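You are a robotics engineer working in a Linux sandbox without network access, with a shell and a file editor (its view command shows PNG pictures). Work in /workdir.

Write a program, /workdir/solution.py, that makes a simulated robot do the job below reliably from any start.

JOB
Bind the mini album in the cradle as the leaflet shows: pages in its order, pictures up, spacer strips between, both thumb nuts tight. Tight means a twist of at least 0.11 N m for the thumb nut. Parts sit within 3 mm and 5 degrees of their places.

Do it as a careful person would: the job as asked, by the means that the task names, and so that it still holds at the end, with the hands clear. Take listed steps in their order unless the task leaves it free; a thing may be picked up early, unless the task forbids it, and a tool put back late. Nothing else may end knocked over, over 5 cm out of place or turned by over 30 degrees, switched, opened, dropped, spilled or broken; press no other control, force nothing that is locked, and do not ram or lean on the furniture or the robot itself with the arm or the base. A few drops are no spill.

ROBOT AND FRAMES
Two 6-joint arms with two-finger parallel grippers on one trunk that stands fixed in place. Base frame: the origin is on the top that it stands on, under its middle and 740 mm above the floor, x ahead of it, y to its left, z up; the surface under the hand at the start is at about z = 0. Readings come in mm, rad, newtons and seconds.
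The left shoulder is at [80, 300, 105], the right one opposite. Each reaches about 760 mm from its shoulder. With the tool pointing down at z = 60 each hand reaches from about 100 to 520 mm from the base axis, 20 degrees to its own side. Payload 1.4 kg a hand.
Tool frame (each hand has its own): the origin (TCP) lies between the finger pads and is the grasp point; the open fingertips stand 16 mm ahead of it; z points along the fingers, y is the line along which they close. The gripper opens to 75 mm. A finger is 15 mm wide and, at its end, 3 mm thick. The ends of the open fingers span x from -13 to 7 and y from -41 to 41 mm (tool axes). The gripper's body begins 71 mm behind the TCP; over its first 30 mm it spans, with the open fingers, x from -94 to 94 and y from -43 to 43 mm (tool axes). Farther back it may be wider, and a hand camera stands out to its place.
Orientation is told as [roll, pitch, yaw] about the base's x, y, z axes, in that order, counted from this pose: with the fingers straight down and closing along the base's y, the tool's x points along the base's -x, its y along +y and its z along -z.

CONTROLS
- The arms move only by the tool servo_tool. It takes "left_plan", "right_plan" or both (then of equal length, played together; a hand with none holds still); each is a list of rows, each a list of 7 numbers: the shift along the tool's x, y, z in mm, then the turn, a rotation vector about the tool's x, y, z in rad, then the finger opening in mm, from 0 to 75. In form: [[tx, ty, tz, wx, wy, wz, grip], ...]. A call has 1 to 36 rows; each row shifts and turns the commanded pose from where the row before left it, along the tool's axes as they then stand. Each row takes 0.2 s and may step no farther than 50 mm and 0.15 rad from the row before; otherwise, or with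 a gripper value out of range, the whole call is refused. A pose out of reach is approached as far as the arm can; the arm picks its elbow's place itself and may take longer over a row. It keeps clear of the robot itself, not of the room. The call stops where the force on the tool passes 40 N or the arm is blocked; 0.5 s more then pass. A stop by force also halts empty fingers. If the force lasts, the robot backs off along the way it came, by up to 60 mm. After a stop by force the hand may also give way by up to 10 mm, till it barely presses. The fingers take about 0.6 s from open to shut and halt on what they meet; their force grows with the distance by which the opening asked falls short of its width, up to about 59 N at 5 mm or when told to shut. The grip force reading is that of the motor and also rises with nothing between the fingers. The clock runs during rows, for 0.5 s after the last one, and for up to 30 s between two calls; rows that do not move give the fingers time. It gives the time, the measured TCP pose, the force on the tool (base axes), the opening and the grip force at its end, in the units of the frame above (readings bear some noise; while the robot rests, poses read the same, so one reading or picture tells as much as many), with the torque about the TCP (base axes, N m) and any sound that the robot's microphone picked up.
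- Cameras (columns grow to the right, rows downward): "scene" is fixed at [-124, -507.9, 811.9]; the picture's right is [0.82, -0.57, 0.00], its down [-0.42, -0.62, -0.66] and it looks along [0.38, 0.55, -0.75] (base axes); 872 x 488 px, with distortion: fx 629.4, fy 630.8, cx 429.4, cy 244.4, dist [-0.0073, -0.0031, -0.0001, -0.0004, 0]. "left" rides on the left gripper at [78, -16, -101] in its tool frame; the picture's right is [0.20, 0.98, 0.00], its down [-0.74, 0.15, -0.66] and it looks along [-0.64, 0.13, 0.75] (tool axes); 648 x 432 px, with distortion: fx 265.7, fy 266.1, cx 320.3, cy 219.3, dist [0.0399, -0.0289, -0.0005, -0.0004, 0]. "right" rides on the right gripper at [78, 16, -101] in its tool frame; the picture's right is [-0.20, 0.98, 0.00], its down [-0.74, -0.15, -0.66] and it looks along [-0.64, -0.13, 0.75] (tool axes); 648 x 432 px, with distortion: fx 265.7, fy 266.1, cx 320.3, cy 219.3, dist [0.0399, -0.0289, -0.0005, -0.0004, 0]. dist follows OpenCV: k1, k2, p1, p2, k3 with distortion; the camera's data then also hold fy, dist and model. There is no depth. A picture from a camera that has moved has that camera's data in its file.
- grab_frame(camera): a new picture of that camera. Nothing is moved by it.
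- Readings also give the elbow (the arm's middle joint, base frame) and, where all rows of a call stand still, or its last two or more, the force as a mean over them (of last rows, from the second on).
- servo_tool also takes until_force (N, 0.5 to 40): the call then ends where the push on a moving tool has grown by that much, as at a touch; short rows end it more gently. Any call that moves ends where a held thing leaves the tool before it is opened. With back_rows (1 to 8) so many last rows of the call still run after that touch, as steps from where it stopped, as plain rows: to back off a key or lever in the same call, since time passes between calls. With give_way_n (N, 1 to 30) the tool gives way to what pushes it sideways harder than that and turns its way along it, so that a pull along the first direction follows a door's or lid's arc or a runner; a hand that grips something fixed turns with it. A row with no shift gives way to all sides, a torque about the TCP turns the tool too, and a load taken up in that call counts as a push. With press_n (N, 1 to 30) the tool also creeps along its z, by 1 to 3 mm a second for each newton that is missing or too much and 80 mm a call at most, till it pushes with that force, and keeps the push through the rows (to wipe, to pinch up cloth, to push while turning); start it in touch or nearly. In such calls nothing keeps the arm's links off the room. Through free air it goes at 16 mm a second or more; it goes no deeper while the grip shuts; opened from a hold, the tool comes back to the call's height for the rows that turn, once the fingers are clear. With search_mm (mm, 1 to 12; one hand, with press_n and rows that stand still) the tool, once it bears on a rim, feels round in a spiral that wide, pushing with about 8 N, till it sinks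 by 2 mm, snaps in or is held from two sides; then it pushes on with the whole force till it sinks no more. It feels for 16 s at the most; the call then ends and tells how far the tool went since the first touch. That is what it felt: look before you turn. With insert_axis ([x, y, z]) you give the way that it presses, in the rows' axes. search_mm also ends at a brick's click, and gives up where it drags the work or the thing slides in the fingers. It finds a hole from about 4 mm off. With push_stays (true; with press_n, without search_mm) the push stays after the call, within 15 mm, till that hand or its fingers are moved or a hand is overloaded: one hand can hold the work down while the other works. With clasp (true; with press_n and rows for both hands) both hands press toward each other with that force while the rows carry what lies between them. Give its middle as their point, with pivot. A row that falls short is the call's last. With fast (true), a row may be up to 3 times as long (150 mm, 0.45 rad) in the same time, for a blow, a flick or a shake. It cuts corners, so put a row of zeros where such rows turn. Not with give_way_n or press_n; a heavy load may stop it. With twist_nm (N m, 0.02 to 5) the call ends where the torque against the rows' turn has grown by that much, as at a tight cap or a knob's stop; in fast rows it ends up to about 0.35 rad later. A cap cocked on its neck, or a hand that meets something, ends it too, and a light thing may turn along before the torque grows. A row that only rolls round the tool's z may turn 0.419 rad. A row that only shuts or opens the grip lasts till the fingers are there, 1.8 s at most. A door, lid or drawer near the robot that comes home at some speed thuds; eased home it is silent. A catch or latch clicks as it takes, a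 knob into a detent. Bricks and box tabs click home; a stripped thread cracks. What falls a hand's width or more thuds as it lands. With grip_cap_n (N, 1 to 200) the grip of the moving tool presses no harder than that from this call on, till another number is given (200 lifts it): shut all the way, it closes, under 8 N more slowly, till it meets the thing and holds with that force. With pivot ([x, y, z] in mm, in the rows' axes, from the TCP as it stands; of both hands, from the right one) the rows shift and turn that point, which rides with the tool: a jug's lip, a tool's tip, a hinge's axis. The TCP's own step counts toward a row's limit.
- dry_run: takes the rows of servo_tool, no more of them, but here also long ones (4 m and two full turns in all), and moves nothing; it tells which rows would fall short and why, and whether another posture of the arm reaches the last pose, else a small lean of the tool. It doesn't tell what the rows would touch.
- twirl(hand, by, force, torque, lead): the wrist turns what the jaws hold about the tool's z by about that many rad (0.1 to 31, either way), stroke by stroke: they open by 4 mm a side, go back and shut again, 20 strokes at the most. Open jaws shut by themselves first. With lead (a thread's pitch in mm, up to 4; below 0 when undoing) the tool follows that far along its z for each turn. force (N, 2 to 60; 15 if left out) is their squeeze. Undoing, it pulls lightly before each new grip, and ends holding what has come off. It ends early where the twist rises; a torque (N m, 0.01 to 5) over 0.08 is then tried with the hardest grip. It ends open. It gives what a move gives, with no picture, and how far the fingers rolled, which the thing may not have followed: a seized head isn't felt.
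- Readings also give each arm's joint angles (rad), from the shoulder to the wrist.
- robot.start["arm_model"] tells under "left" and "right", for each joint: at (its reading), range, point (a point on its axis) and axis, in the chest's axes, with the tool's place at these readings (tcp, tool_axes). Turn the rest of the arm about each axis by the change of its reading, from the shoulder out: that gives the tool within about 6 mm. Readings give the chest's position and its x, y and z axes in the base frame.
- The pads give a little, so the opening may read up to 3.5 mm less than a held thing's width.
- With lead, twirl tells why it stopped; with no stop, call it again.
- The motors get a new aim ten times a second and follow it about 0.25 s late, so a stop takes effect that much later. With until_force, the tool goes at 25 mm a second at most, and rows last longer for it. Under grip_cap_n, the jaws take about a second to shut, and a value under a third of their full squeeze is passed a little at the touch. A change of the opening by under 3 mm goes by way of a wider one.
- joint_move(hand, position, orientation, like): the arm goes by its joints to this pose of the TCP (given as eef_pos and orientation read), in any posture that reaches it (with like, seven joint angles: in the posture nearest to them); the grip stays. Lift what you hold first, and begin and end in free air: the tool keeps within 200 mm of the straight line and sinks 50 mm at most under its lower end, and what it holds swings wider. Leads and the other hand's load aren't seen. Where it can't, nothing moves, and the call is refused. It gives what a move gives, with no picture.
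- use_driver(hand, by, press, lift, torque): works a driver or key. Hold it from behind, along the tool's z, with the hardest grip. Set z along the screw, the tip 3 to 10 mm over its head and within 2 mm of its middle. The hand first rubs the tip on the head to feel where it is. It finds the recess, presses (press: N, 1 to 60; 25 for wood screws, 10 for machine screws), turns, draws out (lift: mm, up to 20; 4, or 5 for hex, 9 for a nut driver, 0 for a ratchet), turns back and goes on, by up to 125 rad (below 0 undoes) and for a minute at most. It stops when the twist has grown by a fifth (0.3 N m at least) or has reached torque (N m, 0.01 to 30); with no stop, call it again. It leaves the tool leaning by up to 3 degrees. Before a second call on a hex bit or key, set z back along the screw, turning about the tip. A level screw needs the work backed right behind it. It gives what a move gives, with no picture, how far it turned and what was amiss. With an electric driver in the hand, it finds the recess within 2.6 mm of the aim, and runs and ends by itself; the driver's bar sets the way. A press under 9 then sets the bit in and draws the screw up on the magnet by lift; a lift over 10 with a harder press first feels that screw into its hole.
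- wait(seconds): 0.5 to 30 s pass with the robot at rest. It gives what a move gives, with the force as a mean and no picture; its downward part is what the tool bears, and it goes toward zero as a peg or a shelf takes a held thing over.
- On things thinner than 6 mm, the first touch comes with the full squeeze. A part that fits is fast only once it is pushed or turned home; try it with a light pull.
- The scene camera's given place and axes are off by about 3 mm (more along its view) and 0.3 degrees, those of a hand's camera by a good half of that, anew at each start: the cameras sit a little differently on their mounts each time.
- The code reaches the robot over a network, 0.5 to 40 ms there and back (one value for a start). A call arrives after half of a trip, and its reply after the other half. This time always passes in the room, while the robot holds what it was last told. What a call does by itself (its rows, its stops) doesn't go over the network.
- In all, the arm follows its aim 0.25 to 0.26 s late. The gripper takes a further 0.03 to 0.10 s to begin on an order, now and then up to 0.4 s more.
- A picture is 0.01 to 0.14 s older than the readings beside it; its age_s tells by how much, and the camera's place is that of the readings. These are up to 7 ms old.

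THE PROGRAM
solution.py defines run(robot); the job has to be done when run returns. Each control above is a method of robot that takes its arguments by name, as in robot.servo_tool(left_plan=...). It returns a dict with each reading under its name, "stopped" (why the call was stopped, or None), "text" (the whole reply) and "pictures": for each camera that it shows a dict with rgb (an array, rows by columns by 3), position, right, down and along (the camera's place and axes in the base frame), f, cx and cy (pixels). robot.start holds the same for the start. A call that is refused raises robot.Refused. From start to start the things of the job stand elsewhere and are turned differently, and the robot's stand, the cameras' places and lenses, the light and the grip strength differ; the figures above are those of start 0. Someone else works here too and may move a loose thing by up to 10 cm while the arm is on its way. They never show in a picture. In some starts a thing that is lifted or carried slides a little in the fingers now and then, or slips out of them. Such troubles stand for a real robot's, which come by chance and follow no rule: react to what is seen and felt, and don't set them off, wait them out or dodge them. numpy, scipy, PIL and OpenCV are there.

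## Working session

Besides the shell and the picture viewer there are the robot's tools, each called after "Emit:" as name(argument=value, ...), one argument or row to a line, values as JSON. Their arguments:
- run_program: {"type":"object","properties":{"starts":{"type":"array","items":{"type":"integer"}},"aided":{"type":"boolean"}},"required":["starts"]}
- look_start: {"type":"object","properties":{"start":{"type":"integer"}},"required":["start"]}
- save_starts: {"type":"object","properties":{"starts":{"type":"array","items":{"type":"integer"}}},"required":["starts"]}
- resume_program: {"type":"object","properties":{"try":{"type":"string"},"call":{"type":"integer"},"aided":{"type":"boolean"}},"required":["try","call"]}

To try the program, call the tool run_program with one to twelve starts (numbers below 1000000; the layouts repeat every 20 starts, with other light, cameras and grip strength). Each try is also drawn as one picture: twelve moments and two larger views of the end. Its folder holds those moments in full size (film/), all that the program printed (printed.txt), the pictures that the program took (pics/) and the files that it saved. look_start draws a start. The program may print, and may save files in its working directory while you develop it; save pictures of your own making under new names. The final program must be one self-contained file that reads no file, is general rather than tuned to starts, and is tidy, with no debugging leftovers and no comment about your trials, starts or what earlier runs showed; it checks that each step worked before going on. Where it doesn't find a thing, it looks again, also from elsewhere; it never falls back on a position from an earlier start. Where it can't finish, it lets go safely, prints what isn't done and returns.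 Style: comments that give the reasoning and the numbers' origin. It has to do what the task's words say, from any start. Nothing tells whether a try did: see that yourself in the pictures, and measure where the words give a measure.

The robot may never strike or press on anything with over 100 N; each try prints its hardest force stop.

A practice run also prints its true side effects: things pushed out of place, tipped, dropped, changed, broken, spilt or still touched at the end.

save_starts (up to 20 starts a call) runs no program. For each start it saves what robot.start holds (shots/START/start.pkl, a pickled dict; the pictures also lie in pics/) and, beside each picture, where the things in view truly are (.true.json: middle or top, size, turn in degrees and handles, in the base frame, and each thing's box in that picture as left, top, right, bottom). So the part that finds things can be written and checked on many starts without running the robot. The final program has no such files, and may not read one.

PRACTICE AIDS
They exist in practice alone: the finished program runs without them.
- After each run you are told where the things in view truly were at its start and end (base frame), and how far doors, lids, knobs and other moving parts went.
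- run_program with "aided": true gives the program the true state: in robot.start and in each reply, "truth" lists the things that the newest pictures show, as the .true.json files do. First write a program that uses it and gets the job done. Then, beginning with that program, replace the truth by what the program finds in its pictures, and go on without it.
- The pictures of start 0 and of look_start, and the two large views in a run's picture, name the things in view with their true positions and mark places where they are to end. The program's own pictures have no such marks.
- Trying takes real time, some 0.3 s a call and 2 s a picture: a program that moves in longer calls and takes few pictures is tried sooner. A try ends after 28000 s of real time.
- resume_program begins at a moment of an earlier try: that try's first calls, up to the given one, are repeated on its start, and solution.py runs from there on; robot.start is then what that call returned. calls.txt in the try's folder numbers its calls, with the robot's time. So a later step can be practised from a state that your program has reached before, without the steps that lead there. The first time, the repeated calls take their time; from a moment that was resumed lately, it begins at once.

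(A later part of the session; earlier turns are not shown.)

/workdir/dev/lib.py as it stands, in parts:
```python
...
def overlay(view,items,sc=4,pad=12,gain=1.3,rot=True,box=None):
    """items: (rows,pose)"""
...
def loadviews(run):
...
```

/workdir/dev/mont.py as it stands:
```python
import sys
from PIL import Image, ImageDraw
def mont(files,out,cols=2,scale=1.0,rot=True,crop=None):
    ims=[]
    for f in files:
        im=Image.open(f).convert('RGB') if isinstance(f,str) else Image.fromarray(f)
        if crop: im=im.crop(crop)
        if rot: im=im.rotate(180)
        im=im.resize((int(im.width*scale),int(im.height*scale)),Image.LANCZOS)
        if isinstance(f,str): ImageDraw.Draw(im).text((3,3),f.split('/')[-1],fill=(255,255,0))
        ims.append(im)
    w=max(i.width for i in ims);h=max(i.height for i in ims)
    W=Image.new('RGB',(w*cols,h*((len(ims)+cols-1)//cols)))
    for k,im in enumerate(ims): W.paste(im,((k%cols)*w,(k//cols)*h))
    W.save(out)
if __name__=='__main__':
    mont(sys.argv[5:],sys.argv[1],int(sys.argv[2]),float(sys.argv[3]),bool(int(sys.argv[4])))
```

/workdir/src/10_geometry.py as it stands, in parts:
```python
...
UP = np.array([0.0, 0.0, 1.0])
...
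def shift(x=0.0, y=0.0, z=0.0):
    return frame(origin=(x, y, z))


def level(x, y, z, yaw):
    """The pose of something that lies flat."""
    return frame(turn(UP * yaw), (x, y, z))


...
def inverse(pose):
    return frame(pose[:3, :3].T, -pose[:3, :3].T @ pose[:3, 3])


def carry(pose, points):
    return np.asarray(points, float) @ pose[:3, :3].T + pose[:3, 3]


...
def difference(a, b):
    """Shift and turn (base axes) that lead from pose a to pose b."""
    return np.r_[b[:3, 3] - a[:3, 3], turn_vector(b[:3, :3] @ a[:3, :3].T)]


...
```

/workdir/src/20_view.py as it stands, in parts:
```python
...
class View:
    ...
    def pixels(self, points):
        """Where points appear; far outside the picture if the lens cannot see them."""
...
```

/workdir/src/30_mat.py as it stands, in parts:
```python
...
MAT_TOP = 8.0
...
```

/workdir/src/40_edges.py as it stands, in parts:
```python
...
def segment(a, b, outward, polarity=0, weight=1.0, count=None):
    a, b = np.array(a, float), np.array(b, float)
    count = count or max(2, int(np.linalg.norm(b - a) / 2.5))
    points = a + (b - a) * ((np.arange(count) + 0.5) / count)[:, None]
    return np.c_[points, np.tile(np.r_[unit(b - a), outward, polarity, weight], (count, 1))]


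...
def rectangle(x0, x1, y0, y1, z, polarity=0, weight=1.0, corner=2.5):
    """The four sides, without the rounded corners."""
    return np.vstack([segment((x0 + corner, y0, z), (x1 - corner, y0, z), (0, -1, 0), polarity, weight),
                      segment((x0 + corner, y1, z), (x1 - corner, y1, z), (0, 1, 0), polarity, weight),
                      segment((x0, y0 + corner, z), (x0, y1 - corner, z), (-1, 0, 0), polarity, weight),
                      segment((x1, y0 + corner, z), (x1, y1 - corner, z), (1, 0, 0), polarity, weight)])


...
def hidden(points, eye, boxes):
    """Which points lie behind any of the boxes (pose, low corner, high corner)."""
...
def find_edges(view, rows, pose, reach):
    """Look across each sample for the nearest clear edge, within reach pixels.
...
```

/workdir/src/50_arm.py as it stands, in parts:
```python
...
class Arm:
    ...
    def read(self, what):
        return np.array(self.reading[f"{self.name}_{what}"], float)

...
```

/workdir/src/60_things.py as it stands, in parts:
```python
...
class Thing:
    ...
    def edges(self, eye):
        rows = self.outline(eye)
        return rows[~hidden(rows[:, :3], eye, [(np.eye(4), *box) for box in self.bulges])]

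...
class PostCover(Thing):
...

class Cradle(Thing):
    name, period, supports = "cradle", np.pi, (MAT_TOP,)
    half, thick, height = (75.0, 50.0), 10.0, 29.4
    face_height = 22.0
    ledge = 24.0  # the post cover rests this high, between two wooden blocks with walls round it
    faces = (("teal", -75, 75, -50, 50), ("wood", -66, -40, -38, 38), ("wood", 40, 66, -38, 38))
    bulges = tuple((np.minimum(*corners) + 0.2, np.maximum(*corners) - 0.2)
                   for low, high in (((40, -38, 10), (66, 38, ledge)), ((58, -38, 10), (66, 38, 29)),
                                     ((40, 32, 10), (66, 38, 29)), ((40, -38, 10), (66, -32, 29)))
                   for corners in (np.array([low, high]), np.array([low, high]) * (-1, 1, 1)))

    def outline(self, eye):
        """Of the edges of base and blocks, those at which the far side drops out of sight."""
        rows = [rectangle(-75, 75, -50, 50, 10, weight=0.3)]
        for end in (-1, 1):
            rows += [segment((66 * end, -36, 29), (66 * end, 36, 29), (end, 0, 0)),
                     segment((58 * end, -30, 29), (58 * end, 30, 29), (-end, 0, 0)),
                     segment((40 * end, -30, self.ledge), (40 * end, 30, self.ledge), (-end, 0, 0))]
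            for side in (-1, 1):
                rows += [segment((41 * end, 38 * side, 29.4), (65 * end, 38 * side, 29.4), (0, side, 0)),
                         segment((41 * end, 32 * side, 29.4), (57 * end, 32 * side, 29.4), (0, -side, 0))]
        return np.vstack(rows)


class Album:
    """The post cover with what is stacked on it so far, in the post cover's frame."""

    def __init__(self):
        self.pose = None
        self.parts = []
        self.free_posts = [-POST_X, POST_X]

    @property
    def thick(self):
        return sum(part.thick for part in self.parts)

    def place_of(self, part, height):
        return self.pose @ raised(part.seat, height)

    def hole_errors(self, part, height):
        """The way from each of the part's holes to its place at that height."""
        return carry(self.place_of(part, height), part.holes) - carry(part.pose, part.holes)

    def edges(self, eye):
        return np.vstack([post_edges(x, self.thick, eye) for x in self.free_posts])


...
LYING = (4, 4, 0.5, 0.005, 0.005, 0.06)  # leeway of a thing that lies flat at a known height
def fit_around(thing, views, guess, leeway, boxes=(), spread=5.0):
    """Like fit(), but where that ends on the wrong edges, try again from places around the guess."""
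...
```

```bash
cd /workdir; cat src/70_job.py; cat dev/hooks.py dev/run0.py dev/resume0.py dev/lib.py
```

```text
# ---------------------------------------------------------------------------
# The job
# ---------------------------------------------------------------------------

CLEAR = 90.0      # fingertips and loads travel this high: the posts in the cradle reach up to z = 76
SQUEEZE = 30.0    # N
TOUCH = 8.0       # N; the joints' friction alone makes the vertical force read up to 4 N
DEPTH = 9.5       # the fingertips reach this far below a part on a rest, so that it may slide some way
HELD = (3, 0.6, 3, 0.03, 0.08, 0.02)  # leeway of a thing in the fingers: it may slide and pivot between them


class Trouble(Exception):
    """A step did not work."""


def note(*a):
    pass


Plan = namedtuple("Plan", "cost arm grasp pose seat")


def grasp_of(thing, yaw, lean):
    """The tool's pose in a thing's frame: across its width, leaning about the line along which it closes."""
    depth = min(DEPTH, thing.pose[2, 3] - MAT_TOP - 2)
    middle = thing.thick / 2
    return upright(0, 0, middle, yaw) @ frame(turn((0, lean, 0))) @ shift(z=middle + depth - FINGERTIP)


class Job:
    def __init__(self, robot):
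        self.robot = robot
        self.left, self.right = self.arms = [Arm(robot, name) for name in ("left", "right")]
        self.mat = None
        self.cradle, self.post_cover, self.top_cover = Cradle(), PostCover(), PatternedCover()
        self.pages = {colour: Page(colour) for colour in PAGE_COLOURS}
        self.strips, self.nuts = [Strip() for _ in range(5)], [Nut() for _ in range(2)]
        self.things = [self.cradle, self.post_cover, self.top_cover, *self.pages.values(), *self.strips, *self.nuts]
        self.album = Album()
        self.working = None  # the arm that is out of its parking place

    # -- getting about --

    def station(self, arm, distance, height=125):
        """Over the mat's middle line on the arm's own side, its camera looking along the mat."""
        return self.mat @ upright(0, arm.side * distance, height, -arm.side * np.pi / 2)

    def park(self):
        """The arms refuse to bring their tools closer together than some 200 mm."""
        if self.working:
            self.travel(self.working, upright(230, self.working.side * 370, 190, 0))
            self.working = None

    def travel(self, arm, goal):
        """Up, across and down to the goal, after the other arm has made way."""
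        if self.working is not arm:
            self.park()
        self.working = arm
        here, height = arm.pose, CLEAR + FINGERTIP
        way = [goal]
        if np.linalg.norm((goal - here)[:2, 3]) > 12 or np.linalg.norm(difference(here, goal)[3:]) > 0.3:
            way = [raised(pose, height - pose[2, 3]) for pose in (here, goal) if pose[2, 3] < height - 3] + way
        if not arm.go(*way, pace=25 if arm.load else 35):
            raise Trouble(f"the {arm.name} arm did not get through: {arm.reading['stopped']}")

    # -- finding things --

    def find_mat(self):
        self.mat = find_mat(View(self.robot.start["pictures"]["scene"]))
        if self.mat is None:
            raise Trouble("the mat is not to be seen")
        # The scene camera misplaces the mat by up to 20 mm, the hand at its start pose by about 3 mm.
        self.left.mat = self.mat
        if self.left.look().sure:
            self.mat = shift(*(self.left.read_pose() - self.left.pose)[:2, 3]) @ self.mat
        for arm in self.arms:
            arm.mat, arm.sightings = self.mat, []
            arm.look()

    def survey(self):
        views = []
        for arm in (self.right, self.left):
            for distance in (325, 195, 80):
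                self.travel(arm, self.station(arm, distance))
                views.append(arm.look())
        return [view for view in views if view.sure]

    def find(self, things, views):
        """Give each of these things the best pose that no other thing has taken."""
        for thing in things:
            thing.pose = None
        for thing in things:
            for support in thing.supports:
                if thing.pose is None:
                    alike = [other for other in things if other.name == thing.name and other.pose is None]
                    for other, pose in zip(alike, search(thing, views, self.mat, support, self.things)):
                        other.pose = pose

    def read_leaflet(self):
        arm, views = self.left, []
        arm.grip = 0.0  # shut fingers hide less of it
        for y in (-40, 130):
            self.travel(arm, self.mat @ frame(turn((0, -0.7, 0)), (100, y, 220)) @ FINGERS_DOWN)
            views.append(arm.look())
        arm.grip = WIDE_OPEN
        return page_order(views, self.mat)

    # -- planning --

    def over_seat(self, arm, part, in_hand, height, seat=None):
        """The strain and the tool's pose that holds the part this high over the album's underside.

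        At the end of its reach the tool cannot point straight down. A board may then roll a
        little about the line of its holes, which still lets it slide down the posts.
        """
        options = []
        holes, seat = shift(0, POST_Y, height), part.seat if seat is None else seat
        for roll in (0, 0.05, -0.05, 0.1, -0.1):
            goal = self.album.pose @ holes @ frame(turn((roll, 0, 0)), (0, 0, 0)) @ shift(y=-POST_Y) @ seat @ inverse(in_hand)
            options.append((arm.strain(goal) + 0.4 * abs(roll), goal))
            if options[-1][0] < 0.02 or isinstance(part, Nut):
                break
        return min(options, key=lambda option: option[0])

    def plan(self, part):
        """The arm and the grasp that suit both taking and placing, with the part's pose and seat if it has several."""
        options = []
        height = 10 if part is self.post_cover else POST_TOP + 3
        for lean in (0, 0.12, -0.12, 0.25, -0.25):
            for arm in self.arms:
                if isinstance(part, Nut):
                    choices = [(0, level(*part.pose[:3, 3], arm.bearing(part.pose)),
                                level(x, POST_Y, 0, arm.bearing(self.album.pose) - yaw_of(self.album.pose)))
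                               for x in self.album.free_posts]
                else:
                    choices = [(yaw, part.pose @ level(0, 0, 0, half), part.seat)
                               for yaw in (0, np.pi) for half in np.arange(0, 6, part.period)]
                for yaw, pose, seat in choices:
                    grasp = grasp_of(part, yaw, lean)
                    taking = arm.strain(pose @ grasp)
                    if taking < AT_LIMIT + 0.2:
                        placing = self.over_seat(arm, part, inverse(grasp), height, seat)[0]
                        far = sum(arm.distance(place) for place in (pose, self.album.pose @ seat))
                        options.append(Plan(taking + 3 * placing + 0.15 * abs(lean) + 2e-5 * far, arm, grasp, pose, seat))
            if options and min(option.cost for option in options) < 0.035:
                break
        return min(options, key=lambda option: option.cost, default=Plan(np.inf, *[None] * 4))

    def choose_album_pose(self):
        """The cradle takes the album either way round. The leaflet has the posts on the far side."""
        options = []
        for yaw in (0, np.pi):
            self.album.pose = pose = self.cradle.pose @ level(0, 0, Cradle.ledge, yaw)
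            cost = max(self.plan(part).cost for part in (self.post_cover, self.top_cover, *self.pages.values()))
            options.append((cost - 0.2 * (inverse(self.mat) @ pose)[0, 1], pose))
            note('album option', np.degrees(yaw_of(pose)), cost)
        self.album.pose = min(options, key=lambda option: option[0])[1]

    # -- taking --

    def see_lying(self, arm, thing):
        view = arm.look()
        result = fit_around(thing, [view], thing.pose, LYING)
        note('lying', thing.name, view.sure, result.share, result.count, difference(thing.pose, result.pose))
        if not thing.is_shown_by(result):
            raise Trouble(f"the {thing.name} is no longer where it was")
        thing.pose = result.pose

    def see_held(self, arm):
        """Measure the load; it may have slid in the fingers. Gives the picture."""
        thing, view = arm.load, arm.look()
        result = fit_around(thing, [view], arm.pose @ arm.in_hand, HELD)
        note('held', thing.name, view.sure, result.share, result.count, difference(arm.in_hand, inverse(arm.pose) @ result.pose), arm.opening, arm.read('contact_force'))
        if not thing.is_shown_by(result):
            raise Trouble(f"the {thing.name} is not in the fingers as it was")
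        thing.pose, arm.in_hand = result.pose, inverse(arm.pose) @ result.pose
        return view

    def take(self, arm, thing, grasp):
        def goal(height):
            pose = raised(thing.pose @ grasp, height)
            return frame(arm.nearest(pose)[:3, :3], pose[:3, 3])

        width = 2 * thing.half[1]
        arm.grip = width + 13
        self.travel(arm, goal(thing.height + 27))
        self.see_lying(arm, thing)
        for attempt in range(5):
            # The rests' cross-bars, 4 mm high, lie 9 mm beside the parts: the fingers close in before they pass them.
            if not arm.go(goal(0 if attempt else 4), pace=8, fine=attempt > 0, until_force=2 * TOUCH):
                raise Trouble(f"the fingers met something beside the {thing.name}")
            self.see_lying(arm, thing)
            error = (goal(0) - arm.pose)[:3, 3]
            note('grasp error', error)
            if attempt and abs(error[2]) < 0.9 + 0.2 * attempt and np.linalg.norm(error[:2]) < 1.2 + 0.3 * attempt:
                break
            arm.grip = width + 8
        arm.set_grip(0, grip_cap_n=SQUEEZE)
        note('shut', arm.opening, arm.read('finger_force'))
        if not width - 4.5 < arm.opening < width + 1.5:
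            raise Trouble(f"the fingers did not close on the {thing.name}")
        # Shutting centres and squares the thing between the fingers.
        x, _, z = (inverse(arm.pose) @ thing.pose)[:3, 3]
        arm.load, arm.in_hand = thing, frame(inverse(grasp)[:3, :3], (x, 0, z))
        arm.go(raised(arm.pose, 18), pace=6, fine=True)
        self.see_held(arm)

    def let_go(self, arm):
        """Open a little, for a picture stands 5 mm from a strip, and rise straight up."""
        arm.set_grip(2 * arm.load.half[1] + 3.5)
        arm.load = None
        arm.go(raised(arm.pose, 16), pace=8, fine=True)
        arm.grip = WIDE_OPEN
        arm.go(raised(arm.pose, max(CLEAR + FINGERTIP - arm.pose[2, 3], 5)), pace=15, fine=True)

    # -- stacking --

    def see_album(self, view, boxes=()):
        """The top part shows where the posts are to within its play on them, their own outlines show the rest."""
        album, top = self.album, self.album.parts[-1]
        result = fit_around(top, [view], top.pose, (1.5, 1.5, 0.3, 0.02, 0.003, 0.02), boxes)
        if not top.is_shown_by(result):
            note('album', view.sure, result.share, result.count, difference(top.pose, result.pose))
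            raise Trouble("the album is no longer where it was")
        top.pose = result.pose
        middle = carry(top.pose, top.holes).mean(0)
        rough = level(*middle[:2], album.pose[2, 3], yaw_of(top.pose)) @ shift(y=-POST_Y)
        posts = fit(album.edges, [view], rough, (0.5, 0.5, 0.05, 0.001, 0.001, 0.007), boxes, reaches=(3, 2, 2))
        note('album', view.sure, result.share, result.count, posts.share, posts.count, difference(album.pose, posts.pose), (posts.pose - rough)[:2, 3])
        album.pose = posts.pose

    def guide_down(self, arm, part, rim, end):
        """Lower the part to the height `end` over the album's underside, lined up as it passes the height `rim`.

        A joint that reverses first stands still for 3 mm, which bends the path. So the part is lined
        up while it sinks, a picture to each step. A post's tip finds a hole from 1.4 mm off.
        """
        for step in range(25):
            self.see_held(arm)
            errors = self.album.hole_errors(part, 0)
            aside, heights = np.linalg.norm(errors[:, :2], axis=1).max(), -errors[:, 2]
            pressing = arm.read("contact_force")[2] > TOUCH
            note('guide', errors.ravel(), pressing)
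            if heights.max() < rim - 1 and aside < 1.5:
                if pressing or heights.max() < end() + 1:
                    return
                aim = max(end(), heights.mean() - 12)
            elif pressing or (heights.min() < rim + 0.5 and aside > 1.2):
                aim = rim + 4
            elif aside < 0.55 + 0.02 * step and heights.max() < rim + 3.5:
                aim = max(end() - 1, rim - 5)
            else:
                aim = max(rim + 1.5, heights.mean() - 3)
            arm.go(self.over_seat(arm, part, arm.in_hand, aim)[1], pace=3, fine=True, until_force=2.5 * TOUCH)
        raise Trouble(f"the {part.name} caught on its way down")

    def seat_post_cover(self, arm):
        part = self.post_cover
        aside = self.over_seat(arm, part, arm.in_hand, 35)[1]
        self.travel(arm, shift(*self.album.pose[:2, 1] * -60) @ aside)
        view = self.see_held(arm)
        result = fit_around(self.cradle, [view], self.cradle.pose, LYING, part.boxes(part.pose))
        note('cradle', result.share, result.count, difference(self.cradle.pose, result.pose))
        self.album.pose = result.pose @ inverse(self.cradle.pose) @ self.album.pose
        self.cradle.pose = result.pose
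        arm.go(aside, self.over_seat(arm, part, arm.in_hand, 12)[1], pace=20)
        self.guide_down(arm, part, Cradle.height - Cradle.ledge, lambda: 0)
        self.let_go(arm)

    def thread(self, arm, part):
        def end():
            """The fingertips come down on the stack before the part does; it slides the rest of the way."""
            return self.album.thick + max(0, 0.5 - carry(inverse(arm.in_hand), (0, 0, FINGERTIP))[2])

        aside = self.over_seat(arm, part, arm.in_hand, POST_TOP + 18)[1]
        self.travel(arm, shift(*self.album.pose[:2, 1] * -65) @ aside)
        self.see_album(self.see_held(arm), part.boxes(part.pose))
        arm.go(aside, self.over_seat(arm, part, arm.in_hand, POST_TOP + 7)[1], pace=20)
        self.guide_down(arm, part, POST_TOP, end)
        self.let_go(arm)

    def add(self, part):
        cost, arm, grasp, part.pose, part.seat = self.plan(part)
        note('PLAN', part.name, arm.name, cost, grasp[:3, 0])
        self.take(arm, part, grasp)
        if part is self.post_cover:
            self.seat_post_cover(arm)
        else:
            self.thread(arm, part)
        view = arm.look()
        seat = self.album.place_of(part, self.album.thick)
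        result = fit_around(part, [view], seat, (1, 1, 3, 0.05, 0.05, 0.02))
        note('seated', result.share, result.count, difference(seat, result.pose))
        part.pose = raised(result.pose, -(result.pose - seat)[2, 3])
        self.album.parts.append(part)
        self.see_album(view)

    def bind(self):
        self.find_mat()
        self.find(self.things, self.survey())
        order = self.read_leaflet()
        note(order, [thing.name for thing in self.things if thing.pose is None])
        self.choose_album_pose()
        self.add(self.post_cover)
        for strip, part in zip(self.strips, [*(self.pages[colour] for colour in order), self.top_cover]):
            self.add(strip)
            self.add(part)
import pickle, time, sys, traceback, io, os
np.set_printoptions(precision=2, suppress=True, linewidth=200)
LOG = []
class Counting:
    def __init__(self, robot, n=0):
        self.robot, self.n, self.start, self.Refused, self.truth = robot, n, robot.start, robot.Refused, None
        self.clock = 0
    def __getattr__(self, name):
        f = getattr(self.robot, name)
        def call(**k):
            self.n += 1
            r = f(**k)
            if 'truth' in r: self.truth = r['truth']
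            if 'clock' in r: self.clock = r['clock']
            if r.get('stopped'): note('STOP', name, r['stopped'])
            m = [l for l in r.get('text', '').split('\n') if 'sound' in l.lower() or 'heard' in l.lower()]
            if m or name == 'twirl': note('TEXT', name, m if name != 'twirl' else r['text'][:400])
            return r
        return call
ROBOT = None
_look = Arm.look
def _logged_look(self, *a, **k):
    view = _look(self, *a, **k)
    f = sys._getframe(1)
    view.index = len(LOG)
    LOG.append(dict(h=self.name, rgb=cv2.imencode('.png', view.rgb.astype(np.uint8))[1], lens=(view.focal, view.centre, view.dist), pose=view.pose, told=view.told,
                    free=np.packbits(view.free), sure=view.sure, mat_colour=view.mat_colour, mount=self.mount, opening=self.opening, tool=self.pose, mat=self.mat,
                    where=f.f_code.co_name + '<' + f.f_back.f_code.co_name, clock=self.reading['clock'], truth=ROBOT.truth, call=ROBOT.n,
                    in_hand=self.in_hand, load=self.load and self.load.name, joints=self.joints))
    return view
Arm.look = _logged_look
def save_log():
    pickle.dump(LOG, open('views.pkl', 'wb'))
NOTES = open('notes.txt', 'w')
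def note(*a):
    def f(x):
        if isinstance(x, np.ndarray) and x.shape == (6,) and a[0] not in ('guide',): x = x * [1, 1, 1, 57.3, 57.3, 57.3]
        return '%.2f' % x if isinstance(x, float) else ' '.join(str(x).split())
    print('#%d c%d %.0fs' % (len(LOG) - 1, ROBOT.n, ROBOT.clock), *map(f, a), file=NOTES, flush=True)
class _P(pickle.Pickler):
    def persistent_id(self, obj):
        if isinstance(obj, type) and globals().get(obj.__name__) is obj and obj.__module__ == __name__: return obj.__name__
        if isinstance(obj, Counting): return '@robot'
class _U(pickle.Unpickler):
    def persistent_load(self, pid):
        return ROBOT if pid == '@robot' else None if pid == '@none' else globals()[pid]
def save_state(job, tag=''):
    readings = [a.reading for a in job.arms]
    for a in job.arms: a.reading = {k: v for k, v in a.reading.items() if k != 'pictures'}
    _P(open('state_%d.pkl' % ROBOT.n, 'wb')).dump(job)
    note('STATE', ROBOT.n, tag)
def load_state(run, call):
    return _U(open(f'/workdir/runs/{run}/state_{call}.pkl', 'rb')).load()
def true_of(thing):
    t = ROBOT.truth or []
    t = t['things'] if isinstance(t, dict) else t
    t = [x for x in t if x['name'].split()[-1] == thing.name.split()[-1]]
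    if not t: return None
    x = min(t, key=lambda x: np.linalg.norm(np.array(x['centre'][:2]) - thing.pose[:2, 3]))
    return x['centre'], x['yaw'], x['tilt'], x['foot_top_z']
_add = Job.add
def _logged_add(self, part):
    save_state(self, part.name)
    _add(self, part)
    note('TRUE', true_of(part), part.pose[:3, 3])
Job.add = _logged_add
def run(robot):
    global ROBOT
    ROBOT = Counting(robot)
    job = Job(ROBOT)
    try:
        job.bind()
    except Exception:
        print(traceback.format_exc()[-600:])
    save_state(job, 'end')
    save_log()
SQUEEZE = 45.0
PostCover.depth = 7.0
def run(robot):
    global ROBOT
    ROBOT = Counting(robot, 20)
    job = load_state('012_start2', 20)
    for a in job.arms: a.finger_views = [None] * 5
    try:
        job.add(job.post_cover)
    except Exception:
        print(traceback.format_exc()[-200:])
    save_log()
import glob,pickle,sys
for _f in sorted(glob.glob('/workdir/src/[0-9]*.py')): exec(compile(open(_f).read(),_f,'exec'))
from mont import mont
np.set_printoptions(precision=2,suppress=True,linewidth=200)
def calviews(s):
    am,log=pickle.load(open(f'/workdir/runs/004_start{s}/log.pkl','rb')); _,loc=pickle.load(open(f'/workdir/dev/loc{s}.pkl','rb'))
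    out={}
    for k,h,tag,r,p0,R0,p,R,i in loc:
        if tag in('small','rot'): continue
        c=View(log[k][2]['pictures'][h]); c.pose=frame(R,p); c.r=r; c.h=h; c.tag=tag; out[k]=c
    return out
def overlay(view,items,sc=4,pad=12,gain=1.3,rot=True,box=None):
    """items: (rows,pose)"""
    uvs=[view.pixels(carry(T,r[:,:3])) for r,T in items]
    a=np.vstack(uvs); a=a[np.all((a>0)&(a<view.size),1)]
    lo=np.maximum(a.min(0)-pad,0).astype(int); hi=np.minimum(a.max(0)+pad,view.size).astype(int)
    if box: lo,hi=np.array(box[:2]),np.array(box[2:])
    im=cv2.resize(np.clip(view.rgb[lo[1]:hi[1],lo[0]:hi[0]]*gain,0,255).astype(np.uint8),None,fx=sc,fy=sc,interpolation=cv2.INTER_CUBIC)
    for k,uv in enumerate(uvs):
        for p in uv[view.shows(uv)]: cv2.circle(im,tuple(np.round(((p-lo+.5)*sc-.5)*16).astype(int)),14,[(0,255,0),(255,0,255),(0,255,255)][k%3],-1,cv2.LINE_AA,4)
    return im[::-1,::-1].copy() if rot else im
def loadviews(run):
    import os
    L=pickle.load(open(f'/workdir/runs/{run}/views.pkl','rb')); out=[]
    for k,d in enumerate(L):
        v=View.__new__(View); v.rgb=cv2.imdecode(d['rgb'],1).astype(np.float32); v.soft=cv2.GaussianBlur(v.rgb,(0,0),.6); v.size=np.array(v.rgb.shape[1::-1])
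        v.focal,v.centre,v.dist=d['lens']; v.free=np.unpackbits(d['free']).reshape(v.rgb.shape[:2]); v.index=k
        for a in d:
            if a not in('rgb','lens','free'): setattr(v,a,d[a])
        out.append(v)
    return out
def u8(a,g=1): return (np.asarray(a)*g).clip(0,255).astype(np.uint8)
```

```bash
cd /workdir; cat dev/cr.py; cat dev/slides.py; grep -n "" runs/016_start5/notes.txt | sed -n 1,60p | cut -c1-220
```

```text
from lib import *
runs=['015_start0','015_start2','015_start4','015_start6','016_start3','016_start5','016_start7']
data=[]
for r in runs:
    V=loadviews(r); mat=V[10].mat
    T=mat@level(-60,0,0,-np.pi/2)
    a=[v for v in V if v.where.startswith('see_held<seat_post')][0]
    c=PostCover()
    held=[v for v in V if v.index==a.index+1][0]
    cov=fit_around(c,[a],a.tool@a.in_hand,(3,.6,3,.03,.08,.02)).pose
    data.append((r,T,[V[5],V[8],V[4],V[7]],a,c.boxes(cov)))
pickle.dump(data,open('/tmp/cr.pkl','wb')) if 0 else None
if __name__=='__main__':
    print(mat[:3,3])
    for r,T,sv,a,boxes in data:
        f=fit_around(Cradle(),sv,T,LYING); g=fit_around(Cradle(),[a],T,LYING,boxes)
        print(r,round(f.share,2),difference(T,f.pose)*[1,1,1,57,57,57],round(g.share,2),difference(T,g.pose)*[1,1,1,57,57,57])
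    r,T,sv,a,boxes=data[5]
    ims=[overlay(v,[(Cradle().edges(carry(inverse(T),v.eye)),T)],4) for v in (sv[0],a)]
    h=max(i.shape[0] for i in ims); cv2.imwrite('/tmp/a.png',np.hstack([np.pad(i,((0,h-i.shape[0]),(0,0),(0,0))) for i in ims])[...,::-1]); print([i.shape for i in ims])
import re,sys,glob,numpy as np
for f in sorted(sum([glob.glob(f'/workdir/runs/{a}*/notes.txt') for a in sys.argv[1:]],[])):
    prev=''
    for l in open(f):
        m=re.search(r'(held|lying) (.*?) (True|False) (\S+) (\d+) \[(.*?)\]',l)
        if m:
            d=np.array(m[6].split(),float)
            if (np.abs(d[:3]).max()>1.3 or np.abs(d[3:]).max()>2.5 or float(m[4])<.62 or m[3]=='False'): print(f.split('/')[-2],l.strip()[:130],'| prev',prev.split()[3] if prev else '')
        if 'left the tool' in l: print(f.split('/')[-2],l.strip()[:130])
        prev=l
1:#10 c20 34s ('red', 'green', 'yellow', 'blue') []
2:#10 c20 34s album option 90.46 0.03
3:#10 c20 34s album option -89.54 0.03
4:#10 c20 34s STATE 20 post cover
5:#10 c20 34s PLAN post cover right 0.03 [ 0.99 -0. -0.12]
6:#11 c23 42s lying post cover True 0.88 346 [-0.17 -0.07 -0.08 0.05 -0.04 -0.13]
7:#12 c25 45s lying post cover True 0.81 310 [-0.06 -0.31 -0.09 0.16 -0.05 0.06]
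8:#12 c25 45s grasp error [ 0.15 -0.91 -4.81]
9:#13 c27 46s lying post cover True 0.86 285 [-0.01 -0.01 -0.06 0.05 -0.03 0. ]
10:#13 c27 46s grasp error [ 0.59 -0.78 -0.28]
11:#13 c28 47s shut 59.40 26.6
12:#14 c30 49s held post cover True 0.80 253 [-0.92 -0.02 0.04 -0.18 -0.11 0.08] 59.40 [-0.6 0.2 -3.2]
13:#15 c32 53s held post cover True 0.83 251 [ 0.01 -0.01 0. 0.29 0.05 -0.02] 59.40 [0.7 0.6 1.1]
14:#15 c32 53s cradle 0.83 187 [ 0.34 0.2 -0.3 -0.05 -0.16 -0.19]
15:#16 c34 55s held post cover True 0.85 251 [ 0. 0.03 0.01 0.07 -0.02 -0.03] 59.40 [0.8 0.6 1.4]
16:#16 c34 55s guide [ 1.3 -0.1 -13.21 1.7 -0.1 -13.35] False
17:#17 c36 56s held post cover True 0.84 252 [-0.04 -0.01 -0.06 0.11 -0.13 0.01] 59.40 [-0.4 0. 3.1]
18:#17 c36 56s guide [ 1.31 -0.85 -10.96 1.21 -0.85 -10.75] False
19:#18 c38 57s held post cover True 0.82 251 [ 0.02 -0.01 0.11 0.13 0.09 0. ] 59.40 [-1.2 0. 1.9]
20:#18 c38 57s guide [-0.71 -0.51 -7.8 -0.75 -0.51 -7.68] False
21:#19 c40 58s held post cover True 0.82 250 [ 0.02 -0. -0.01 -0.07 0.02 0.03] 59.40 [1.2 4.5 3. ]
22:#19 c40 58s guide [-0.8 -0.37 -6.4 -1.08 -0.37 -6.4 ] False
23:#20 c42 59s held post cover True 0.83 250 [-0.02 -0. 0.02 0.08 -0.02 -0. ] 59.40 [2.9 4. 4.5]
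24:#20 c42 59s guide [-0.86 -0.43 -6.38 -1.12 -0.43 -6.35] False
25:#21 c44 60s held post cover True 0.83 250 [ 0. -0. 0.01 -0.04 0.01 -0. ] 59.40 [ 0. -2.9 0.8]
26:#21 c44 60s guide [-0.84 -0.41 -6.4 -0.94 -0.41 -6.36] False
27:#22 c46 60s held post cover True 0.85 250 [-0.01 -0.01 0.01 0.05 -0.02 -0. ] 59.40 [3.9 5.8 1.4]
28:#22 c46 60s guide [-0.84 -0.42 -6.35 -0.91 -0.42 -6.2 ] False
29:#23 c48 61s held post cover True 0.83 252 [ 0.03 0.01 -0.16 -0.18 -0.06 -0.01] 59.40 [4.3 4.7 0.4]
30:#23 c48 61s guide [-0.1 0.94 -6.26 -0.11 0.94 -6.22] False
31:#24 c50 62s held post cover True 0.84 250 [ 0.04 -0. 0.04 0.28 -0.06 -0.01] 59.40 [6.5 8.2 0.9]
32:#24 c50 62s guide [ 1.19 2.32 -5.76 1.5 2.32 -6. ] False
33:#25 c52 63s held post cover True 0.85 250 [-0.06 0.02 0.03 -0.21 0.13 0.01] 59.40 [-4.5 -5.4 -2.3]
34:#25 c52 63s guide [ 0.04 -0.59 -12.17 0.33 -0.59 -12.25] False
35:#26 c54 64s held post cover True 0.83 250 [ 0.07 -0.03 -0.06 0.11 0.1 -0.02] 59.40 [-1.3 -2.3 -0.6]
36:#26 c54 64s guide [ 0.97 1.2 -7.76 1.25 1.2 -8.4 ] False
37:#27 c56 65s held post cover True 0.82 249 [-0. -0. 0.04 0.08 0.05 0.03] 59.40 [-1.2 -1.1 -1.1]
38:#27 c56 65s guide [ 1.23 -0.25 -6.85 1. -0.25 -7.12] False
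39:#28 c58 66s held post cover True 0.81 251 [-0.05 0. 0.22 0.02 -0.04 0. ] 59.40 [0.9 3.1 1.4]
40:#28 c58 66s guide [-0.7 -0.6 -6.51 -0.6 -0.6 -6.27] False
41:#29 c60 67s held post cover True 0.84 250 [ 0. 0.01 -0.13 -0.2 -0.07 -0.01] 59.40 [3.7 6.3 0.6]
42:#29 c60 67s guide [-0.52 -0.27 -6.31 -0.44 -0.27 -6.01] False
43:#30 c62 68s held post cover True 0.85 252 [-0.08 0. 0.04 0.11 -0.79 0. ] 59.40 [2.4 5.8 4.6]
44:#30 c62 68s guide [-0.49 -0.3 -5.69 -0.36 -0.33 -3.62] False
45:#31 c64 69s held post cover True 0.80 260 [-0.21 -0.01 0.14 0.06 -2.84 0.04] 59.50 [-4.3 -7.6 5.6]
46:#31 c64 69s guide [-0.48 -0.5 -5.17 -0.39 -0.59 -1.57] False
47:#32 c66 70s held post cover True 0.86 265 [-0.16 0.01 0.09 -0.04 -2.37 0.02] 59.40 [-1.8 -2.2 9.9]
48:#32 c66 70s guide [-0.45 -0.62 -5.1 -0.37 -0.7 -1.55] True
49:#33 c68 71s held post cover True 0.73 268 [ 0.32 0.1 1.37 -1.05 0.06 -0.19] 59.40 [1.9 3. 7.1]
50:#33 c68 71s guide [-0.14 -0.36 -1.37 -0.41 -0.36 -2.09] False
51:#34 c70 72s held post cover True 0.72 269 [-0.02 0.08 0.04 -0.22 0.46 0. ] 59.40 [5.3 6.7 9.7]
52:#34 c70 72s guide [ 0. -0.25 -1.79 -0.24 -0.25 -2.06] True
53:#35 c74 76s seated 0.76 346 [ 0.31 -0.65 2.64 1.27 -0.7 -0.11]
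54:#35 c74 76s album True 0.69 346 0.73 128 [ 0.17 -0.49 -0. 0.06 0.11 -0.01] [-0.11 -0.16]
55:#35 c74 76s TRUE ([281.0, 70.0, 57.0], -90.0, 3, [32.0, 81.0]) [282. 69.8 31.92]
56:#35 c74 76s STATE 74 spacer strip
57:#35 c74 76s PLAN spacer strip right 0.05 [ 0.99 -0. -0.12]
58:#36 c76 80s lying spacer strip True 1.00 128 [-0.07 0.02 0.06 -0.02 -0.01 -0.05]
59:#37 c78 82s lying spacer strip True 1.00 128 [-0.01 -0.08 0.06 -0.08 -0.02 -0.01]
60:#37 c78 82s grasp error [ 0.42 -0.12 -4.27]
```

```bash
cd /workdir/dev; cat > cr2.py <<'E'
from cr import *
# per-edge residuals at the true pose, split by whether the edge's outward side faces the camera
def groups():
    g={}
    for end in (-1,1):
        g.setdefault('baseX',[]).append(segment((75*end,-45,10),(75*end,45,10),(end,0,0)))
        g.setdefault('baseY',[]).append(segment((-70,50*end,10),(70,50*end,10),(0,end,0)))
        g.setdefault('outX',[]).append(segment((66*end,-28,29),(66*end,28,29),(end,0,0)))
        g.setdefault('inX',[]).append(segment((58*end,-28,29),(58*end,28,29),(-end,0,0)))
        g.setdefault('ledge',[]).append(segment((40*end,-28,24),(40*end,28,24),(-end,0,0)))
        for side in (-1,1):
            g.setdefault('outY',[]).append(segment((42*end,38*side,29.4),(64*end,38*side,29.4),(0,side,0)))
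            g.setdefault('inY',[]).append(segment((42*end,32*side,29.4),(56*end,32*side,29.4),(0,-side,0)))
    return g
res={}
for r,T,sv,a,boxes in data:
    for v in sv+[a]:
        eye=carry(inverse(T),v.eye)
        for name,segs in groups().items():
            for rows in segs:
                rows=rows[~hidden(rows[:,:3],eye,[(np.eye(4),*b) for b in Cradle.bulges])]
                if v is a and len(rows): rows=rows[~hidden(carry(T,rows[:,:3]),v.eye,boxes)]
                if len(rows)<4: continue
                rows,n,found,steep=find_edges(v,rows,T,3)
                ok=steep>3
                if ok.sum()<4: continue
                rows,n,found=rows[ok],n[ok],found[ok]
                P=carry(T,rows[:,:3]); uv=v.pixels(P)
                e=((found-uv)*n).sum(1)
                jo=((v.pixels(P+.05*rows[:,6:9]@T[:3,:3].T)-uv)*n).sum(1)/.05
                jz=((v.pixels(P+.05*UP)-uv)*n).sum(1)/.05
                d=eye-rows[:,:3].mean(0); ang=np.degrees(np.arctan2(d@rows[0,6:9],d[2]))
                res.setdefault(name,[]).append((ang,np.median(e/jo),np.median(jz/jo),np.median(jo),np.median(steep[ok]),np.std(e),v is a))
for name,l in res.items():
    l=np.array(l); l=l[np.argsort(l[:,0])]
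    print(name)
    for lo in range(-70,70,14):
        m=(l[:,0]>=lo)&(l[:,0]<lo+14)
        if m.sum(): print('  ang %4.0f n %2d out %.2f +-%.2f  jz/jo %.2f px/mm %.1f steep %.0f  aside %d'%(l[m,0].mean(),m.sum(),np.median(l[m,1]),l[m,1].std(),l[m,2].mean(),l[m,3].mean(),l[m,4].mean(),l[m,6].sum()))
E
python cr2.py
```

```text
baseX
  ang   -0 n  1 out -0.48 +-0.00  jz/jo 0.01 px/mm 2.7 steep 4  aside 1
  ang    2 n  6 out -0.30 +-0.28  jz/jo -0.03 px/mm 2.6 steep 5  aside 6
  ang   21 n 14 out -0.82 +-0.29  jz/jo -0.39 px/mm 1.3 steep 10  aside 0
  ang   43 n 14 out -0.90 +-0.15  jz/jo -0.92 px/mm 0.7 steep 18  aside 0
baseY
  ang  -38 n  7 out 0.92 +-0.13  jz/jo 0.79 px/mm 1.2 steep 16  aside 7
  ang  -24 n 14 out -0.04 +-0.31  jz/jo 0.44 px/mm 1.1 steep 6  aside 0
  ang   -2 n 28 out 0.33 +-1.02  jz/jo 0.03 px/mm 0.9 steep 10  aside 0
  ang    9 n  7 out 0.98 +-0.67  jz/jo -0.16 px/mm 2.0 steep 9  aside 7
outX
  ang  -49 n 14 out 0.09 +-0.22  jz/jo 1.14 px/mm 0.6 steep 38  aside 0
  ang    6 n  7 out -0.48 +-0.05  jz/jo -0.10 px/mm 2.7 steep 26  aside 7
  ang   25 n 14 out -0.01 +-0.12  jz/jo -0.47 px/mm 1.3 steep 20  aside 0
  ang   46 n 14 out 0.08 +-0.17  jz/jo -1.05 px/mm 0.7 steep 38  aside 0
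inX
  ang  -48 n 14 out 0.15 +-0.51  jz/jo 1.09 px/mm 0.6 steep 7  aside 0
  ang  -29 n  1 out 0.20 +-0.00  jz/jo 0.56 px/mm 1.2 steep 14  aside 0
  ang  -27 n 13 out 0.15 +-0.37  jz/jo 0.51 px/mm 1.2 steep 10  aside 0
  ang   -9 n  7 out 0.46 +-0.10  jz/jo 0.15 px/mm 2.5 steep 22  aside 7
  ang   48 n 14 out 0.45 +-0.23  jz/jo -1.10 px/mm 0.6 steep 41  aside 0
ledge
  ang  -49 n 14 out -0.21 +-0.19  jz/jo 1.16 px/mm 0.6 steep 37  aside 0
  ang  -30 n 14 out -0.25 +-0.28  jz/jo 0.59 px/mm 1.1 steep 31  aside 0
  ang  -16 n  6 out 0.23 +-0.08  jz/jo 0.28 px/mm 2.0 steep 47  aside 6
  ang  -13 n  1 out 0.26 +-0.00  jz/jo 0.24 px/mm 2.1 steep 45  aside 1
  ang   39 n  1 out -0.01 +-0.00  jz/jo -0.81 px/mm 1.0 steep 34  aside 1
  ang   45 n 15 out 0.41 +-0.24  jz/jo -0.98 px/mm 0.7 steep 42  aside 1
  ang   57 n 10 out 0.75 +-0.30  jz/jo -1.56 px/mm 0.4 steep 48  aside 0
outY
  ang  -39 n 11 out 0.18 +-0.04  jz/jo 0.82 px/mm 1.5 steep 29  aside 11
  ang  -23 n 14 out -0.20 +-0.04  jz/jo 0.42 px/mm 1.3 steep 37  aside 0
  ang    2 n 44 out 0.25 +-0.18  jz/jo -0.04 px/mm 1.1 steep 30  aside 2
  ang   15 n  5 out -0.24 +-0.03  jz/jo -0.27 px/mm 2.1 steep 37  aside 5
inY
  ang   -4 n 42 out -0.25 +-0.41  jz/jo 0.06 px/mm 1.0 steep 15  aside 0
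  ang   21 n 14 out 0.24 +-0.10  jz/jo -0.39 px/mm 1.3 steep 24  aside 0
  ang   38 n  8 out -0.16 +-0.07  jz/jo -0.78 px/mm 1.6 steep 23  aside 8
```

```bash
cd /workdir/dev; cat > cr3.py <<'E'
from lib import *
runs=['015_start0','015_start2','015_start4','015_start6','016_start3','016_start5','016_start7']
ims=[]
for r in runs:
    V=loadviews(r); mat=V[10].mat
    T=mat@level(-60,0,0,-np.pi/2)
    a=[v for v in V if v.where.startswith('add')][0]
    c=PostCover()
    best=None
    for yaw in (0,np.pi):
        f=fit_around(c,[a],T@level(0,0,24,yaw),(1,1,3,.05,.05,.02))
        if best is None or f.share>best.share: best=f
    print(r,a.h,best.share,difference(T@shift(z=24),best.pose)*[1,1,1,57,57,57],carry(inverse(T),a.eye))
    if r in('015_start0','016_start5'):
        ims.append(overlay(a,[(Cradle().edges(carry(inverse(T),a.eye)),T)],3))
h=max(i.shape[1] for i in ims); cv2.imwrite('/tmp/a.png',np.vstack([np.pad(i,((0,0),(0,h-i.shape[1]),(0,0))) for i in ims])[...,::-1]); print([i.shape for i in ims])
E
python cr3.py
```

```text
015_start0 right 0.8294797687861272 [ 0.38 -0.2   0.99 -0.31 -0.88 -0.29] [ 66.71 -10.93 192.72]
015_start2 right 0.8554913294797688 [ 0.4  -0.21  0.91 -0.2  -0.56 -0.11] [ 71.65 -15.75 192.85]
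015_start4 right 0.7687861271676301 [ 0.36  0.33  0.8  -0.14 -0.66 -0.22] [ 77.51 -11.16 182.28]
015_start6 right 0.7745664739884393 [-0.3   0.57  0.97  0.04 -0.76 -0.08] [ 66.84 -12.88 193.81]
016_start3 right 0.8583815028901735 [ 0.73 -0.05  0.09  0.   -0.19 -0.07] [ 81.05 -16.41 202.86]
016_start5 right 0.7687861271676301 [ 0.82 -0.29  2.24  1.22 -0.77 -0.22] [ 85.95 -14.28 187.47]
016_start7 right 0.8410404624277457 [ 0.65 -0.24  0.36 -0.09 -0.57 -0.08] [ 72.46 -15.7  209.14]
[(717, 651, 3), (672, 654, 3)]
```

View /tmp/a.png

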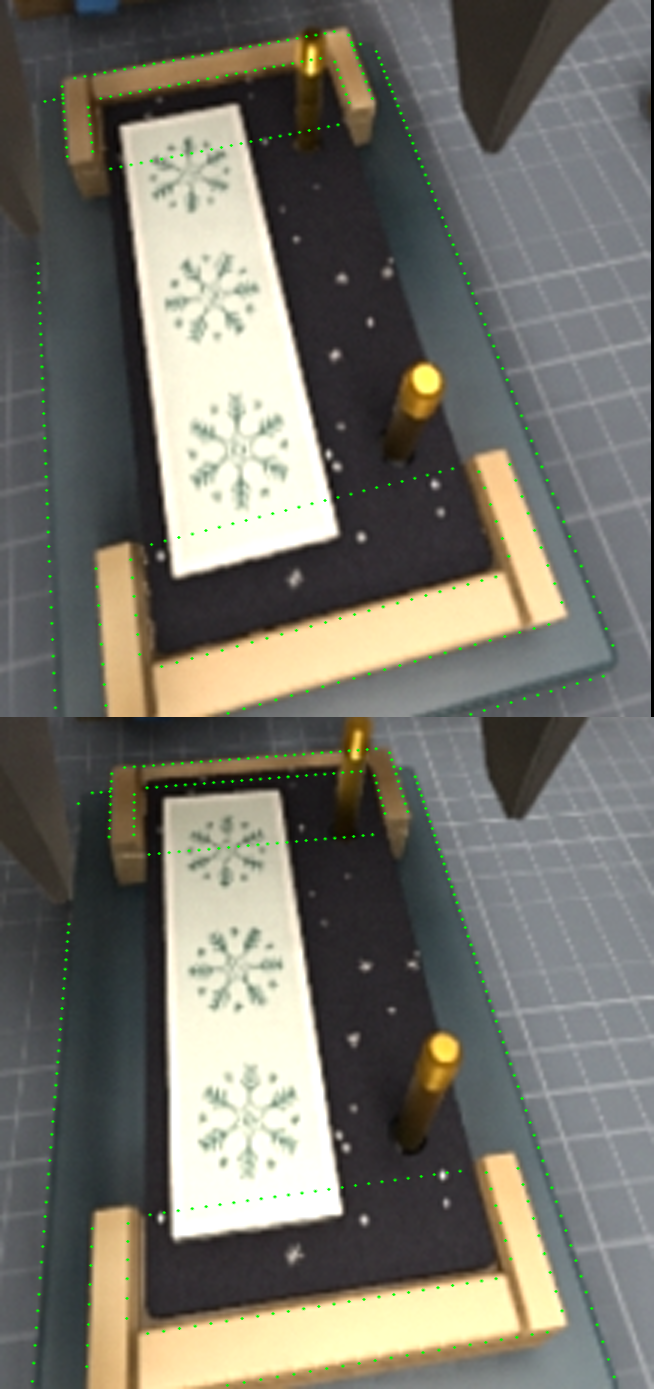

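```bash
cd /workdir; python - <<'E'
import re
s=open('src/60_things.py').read()
a=s.index('class Cradle'); b=s.index('class Album')
s=s[:a]+'''class Cradle(Thing):
    name, period, supports = "cradle", np.pi, (MAT_TOP,)
    half, thick, height = (74.5, 50.8), 10.0, 30.0
    face_height = 22.0
    ledge = 24.0  # the post cover rests this high, between two wooden blocks with walls round it
    faces = (("teal", -75, 75, -50, 50), ("wood", -66, -40, -38, 38), ("wood", 40, 66, -38, 38))
    bulges = tuple((np.minimum(*corners) + 0.2, np.maximum(*corners) - 0.2)
                   for low, high in (((40, -38, 10), (65.5, 38, ledge)), ((57.7, -38, 10), (65.5, 38, 29)),
                                     ((40, 32, 10), (65.5, 38, 29)), ((40, -38, 10), (65.5, -32, 29)))
                   for corners in (np.array([low, high]), np.array([low, high]) * (-1, 1, 1)))

    def outline(self, eye):
        """The edges of base and walls; their bevels make the walls look half a millimetre lower."""
        rows = [rectangle(-self.half[0], self.half[0], -self.half[1], self.half[1], 10, weight=0.1)]
        for end in (-1, 1):
            rows += [segment((65.6 * end, -36, 29.4), (65.6 * end, 36, 29.4), (end, 0, 0)),
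                     segment((57.6 * end, -30, 29.4), (57.6 * end, 30, 29.4), (-end, 0, 0)),
                     segment((39.8 * end, -30, self.ledge), (39.8 * end, 30, self.ledge), (-end, 0, 0))]
            for side in (-1, 1):
                rows += [segment((41 * end, 38 * side, 29.6), (65 * end, 38 * side, 29.6), (0, side, 0)),
                         segment((41 * end, 32 * side, 29.6), (57 * end, 32 * side, 29.6), (0, -side, 0))]
        return np.vstack(rows)


'''+s[b:]
open('src/60_things.py','w').write(s)
E
cd dev; cat > cr4.py <<'E'
from cr import *
for r,T,sv,a,boxes in data:
    L=(4,4,.05,.001,.001,.06)
    f=fit_around(Cradle(),sv,T,L); g=fit_around(Cradle(),[a],T,L,boxes); g2=fit_around(Cradle(),[a],T,LYING,boxes)
    print(r,round(f.share,2),difference(T,f.pose)*[1,1,1,57,57,57],round(g.share,2),difference(T,g.pose)*[1,1,1,57,57,57],difference(T,g2.pose)*[1,1,1,57,57,57])
E
python cr4.py
```

```text
015_start0 0.88 [ 0.25  0.01 -0.04  0.01  0.01  0.03] 0.98 [ 0.05  0.07 -0.    0.    0.    0.01] [ 0.13  0.12 -0.08  0.09  0.03  0.06]
015_start2 0.95 [ 0.28  0.04 -0.05  0.01  0.01  0.04] 0.95 [ 0.04 -0.01 -0.    0.    0.    0.03] [ 0.08  0.03 -0.04  0.06  0.01  0.05]
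015_start4 0.9 [ 0.27  0.09 -0.04 -0.    0.01  0.01] 0.98 [ 0.05 -0.02 -0.    0.    0.    0.02] [ 0.11  0.02 -0.06  0.06  0.02  0.04]
015_start6 0.82 [ 0.27 -0.01 -0.04  0.01  0.01  0.01] 0.97 [ 0.02  0.05  0.    0.   -0.    0.04] [ 0.03  0.07 -0.02  0.04 -0.01  0.07]
016_start3 0.94 [ 0.29  0.2  -0.04  0.01  0.01  0.04] 0.86 [ 0.04  0.09 -0.    0.    0.    0.05] [ 0.1   0.15 -0.08  0.06 -0.    0.08]
016_start5 0.92 [ 0.27  0.1  -0.05  0.    0.01  0.04] 0.88 [-0.01 -0.13 -0.    0.    0.01  0.02] [ 0.11 -0.05 -0.16  0.08  0.05  0.04]
016_start7 0.91 [ 0.25  0.08 -0.04  0.01  0.01  0.03] 0.9 [ 0.07  0.06 -0.    0.    0.    0.03] [ 0.11  0.11 -0.07  0.06 -0.01  0.06]
```

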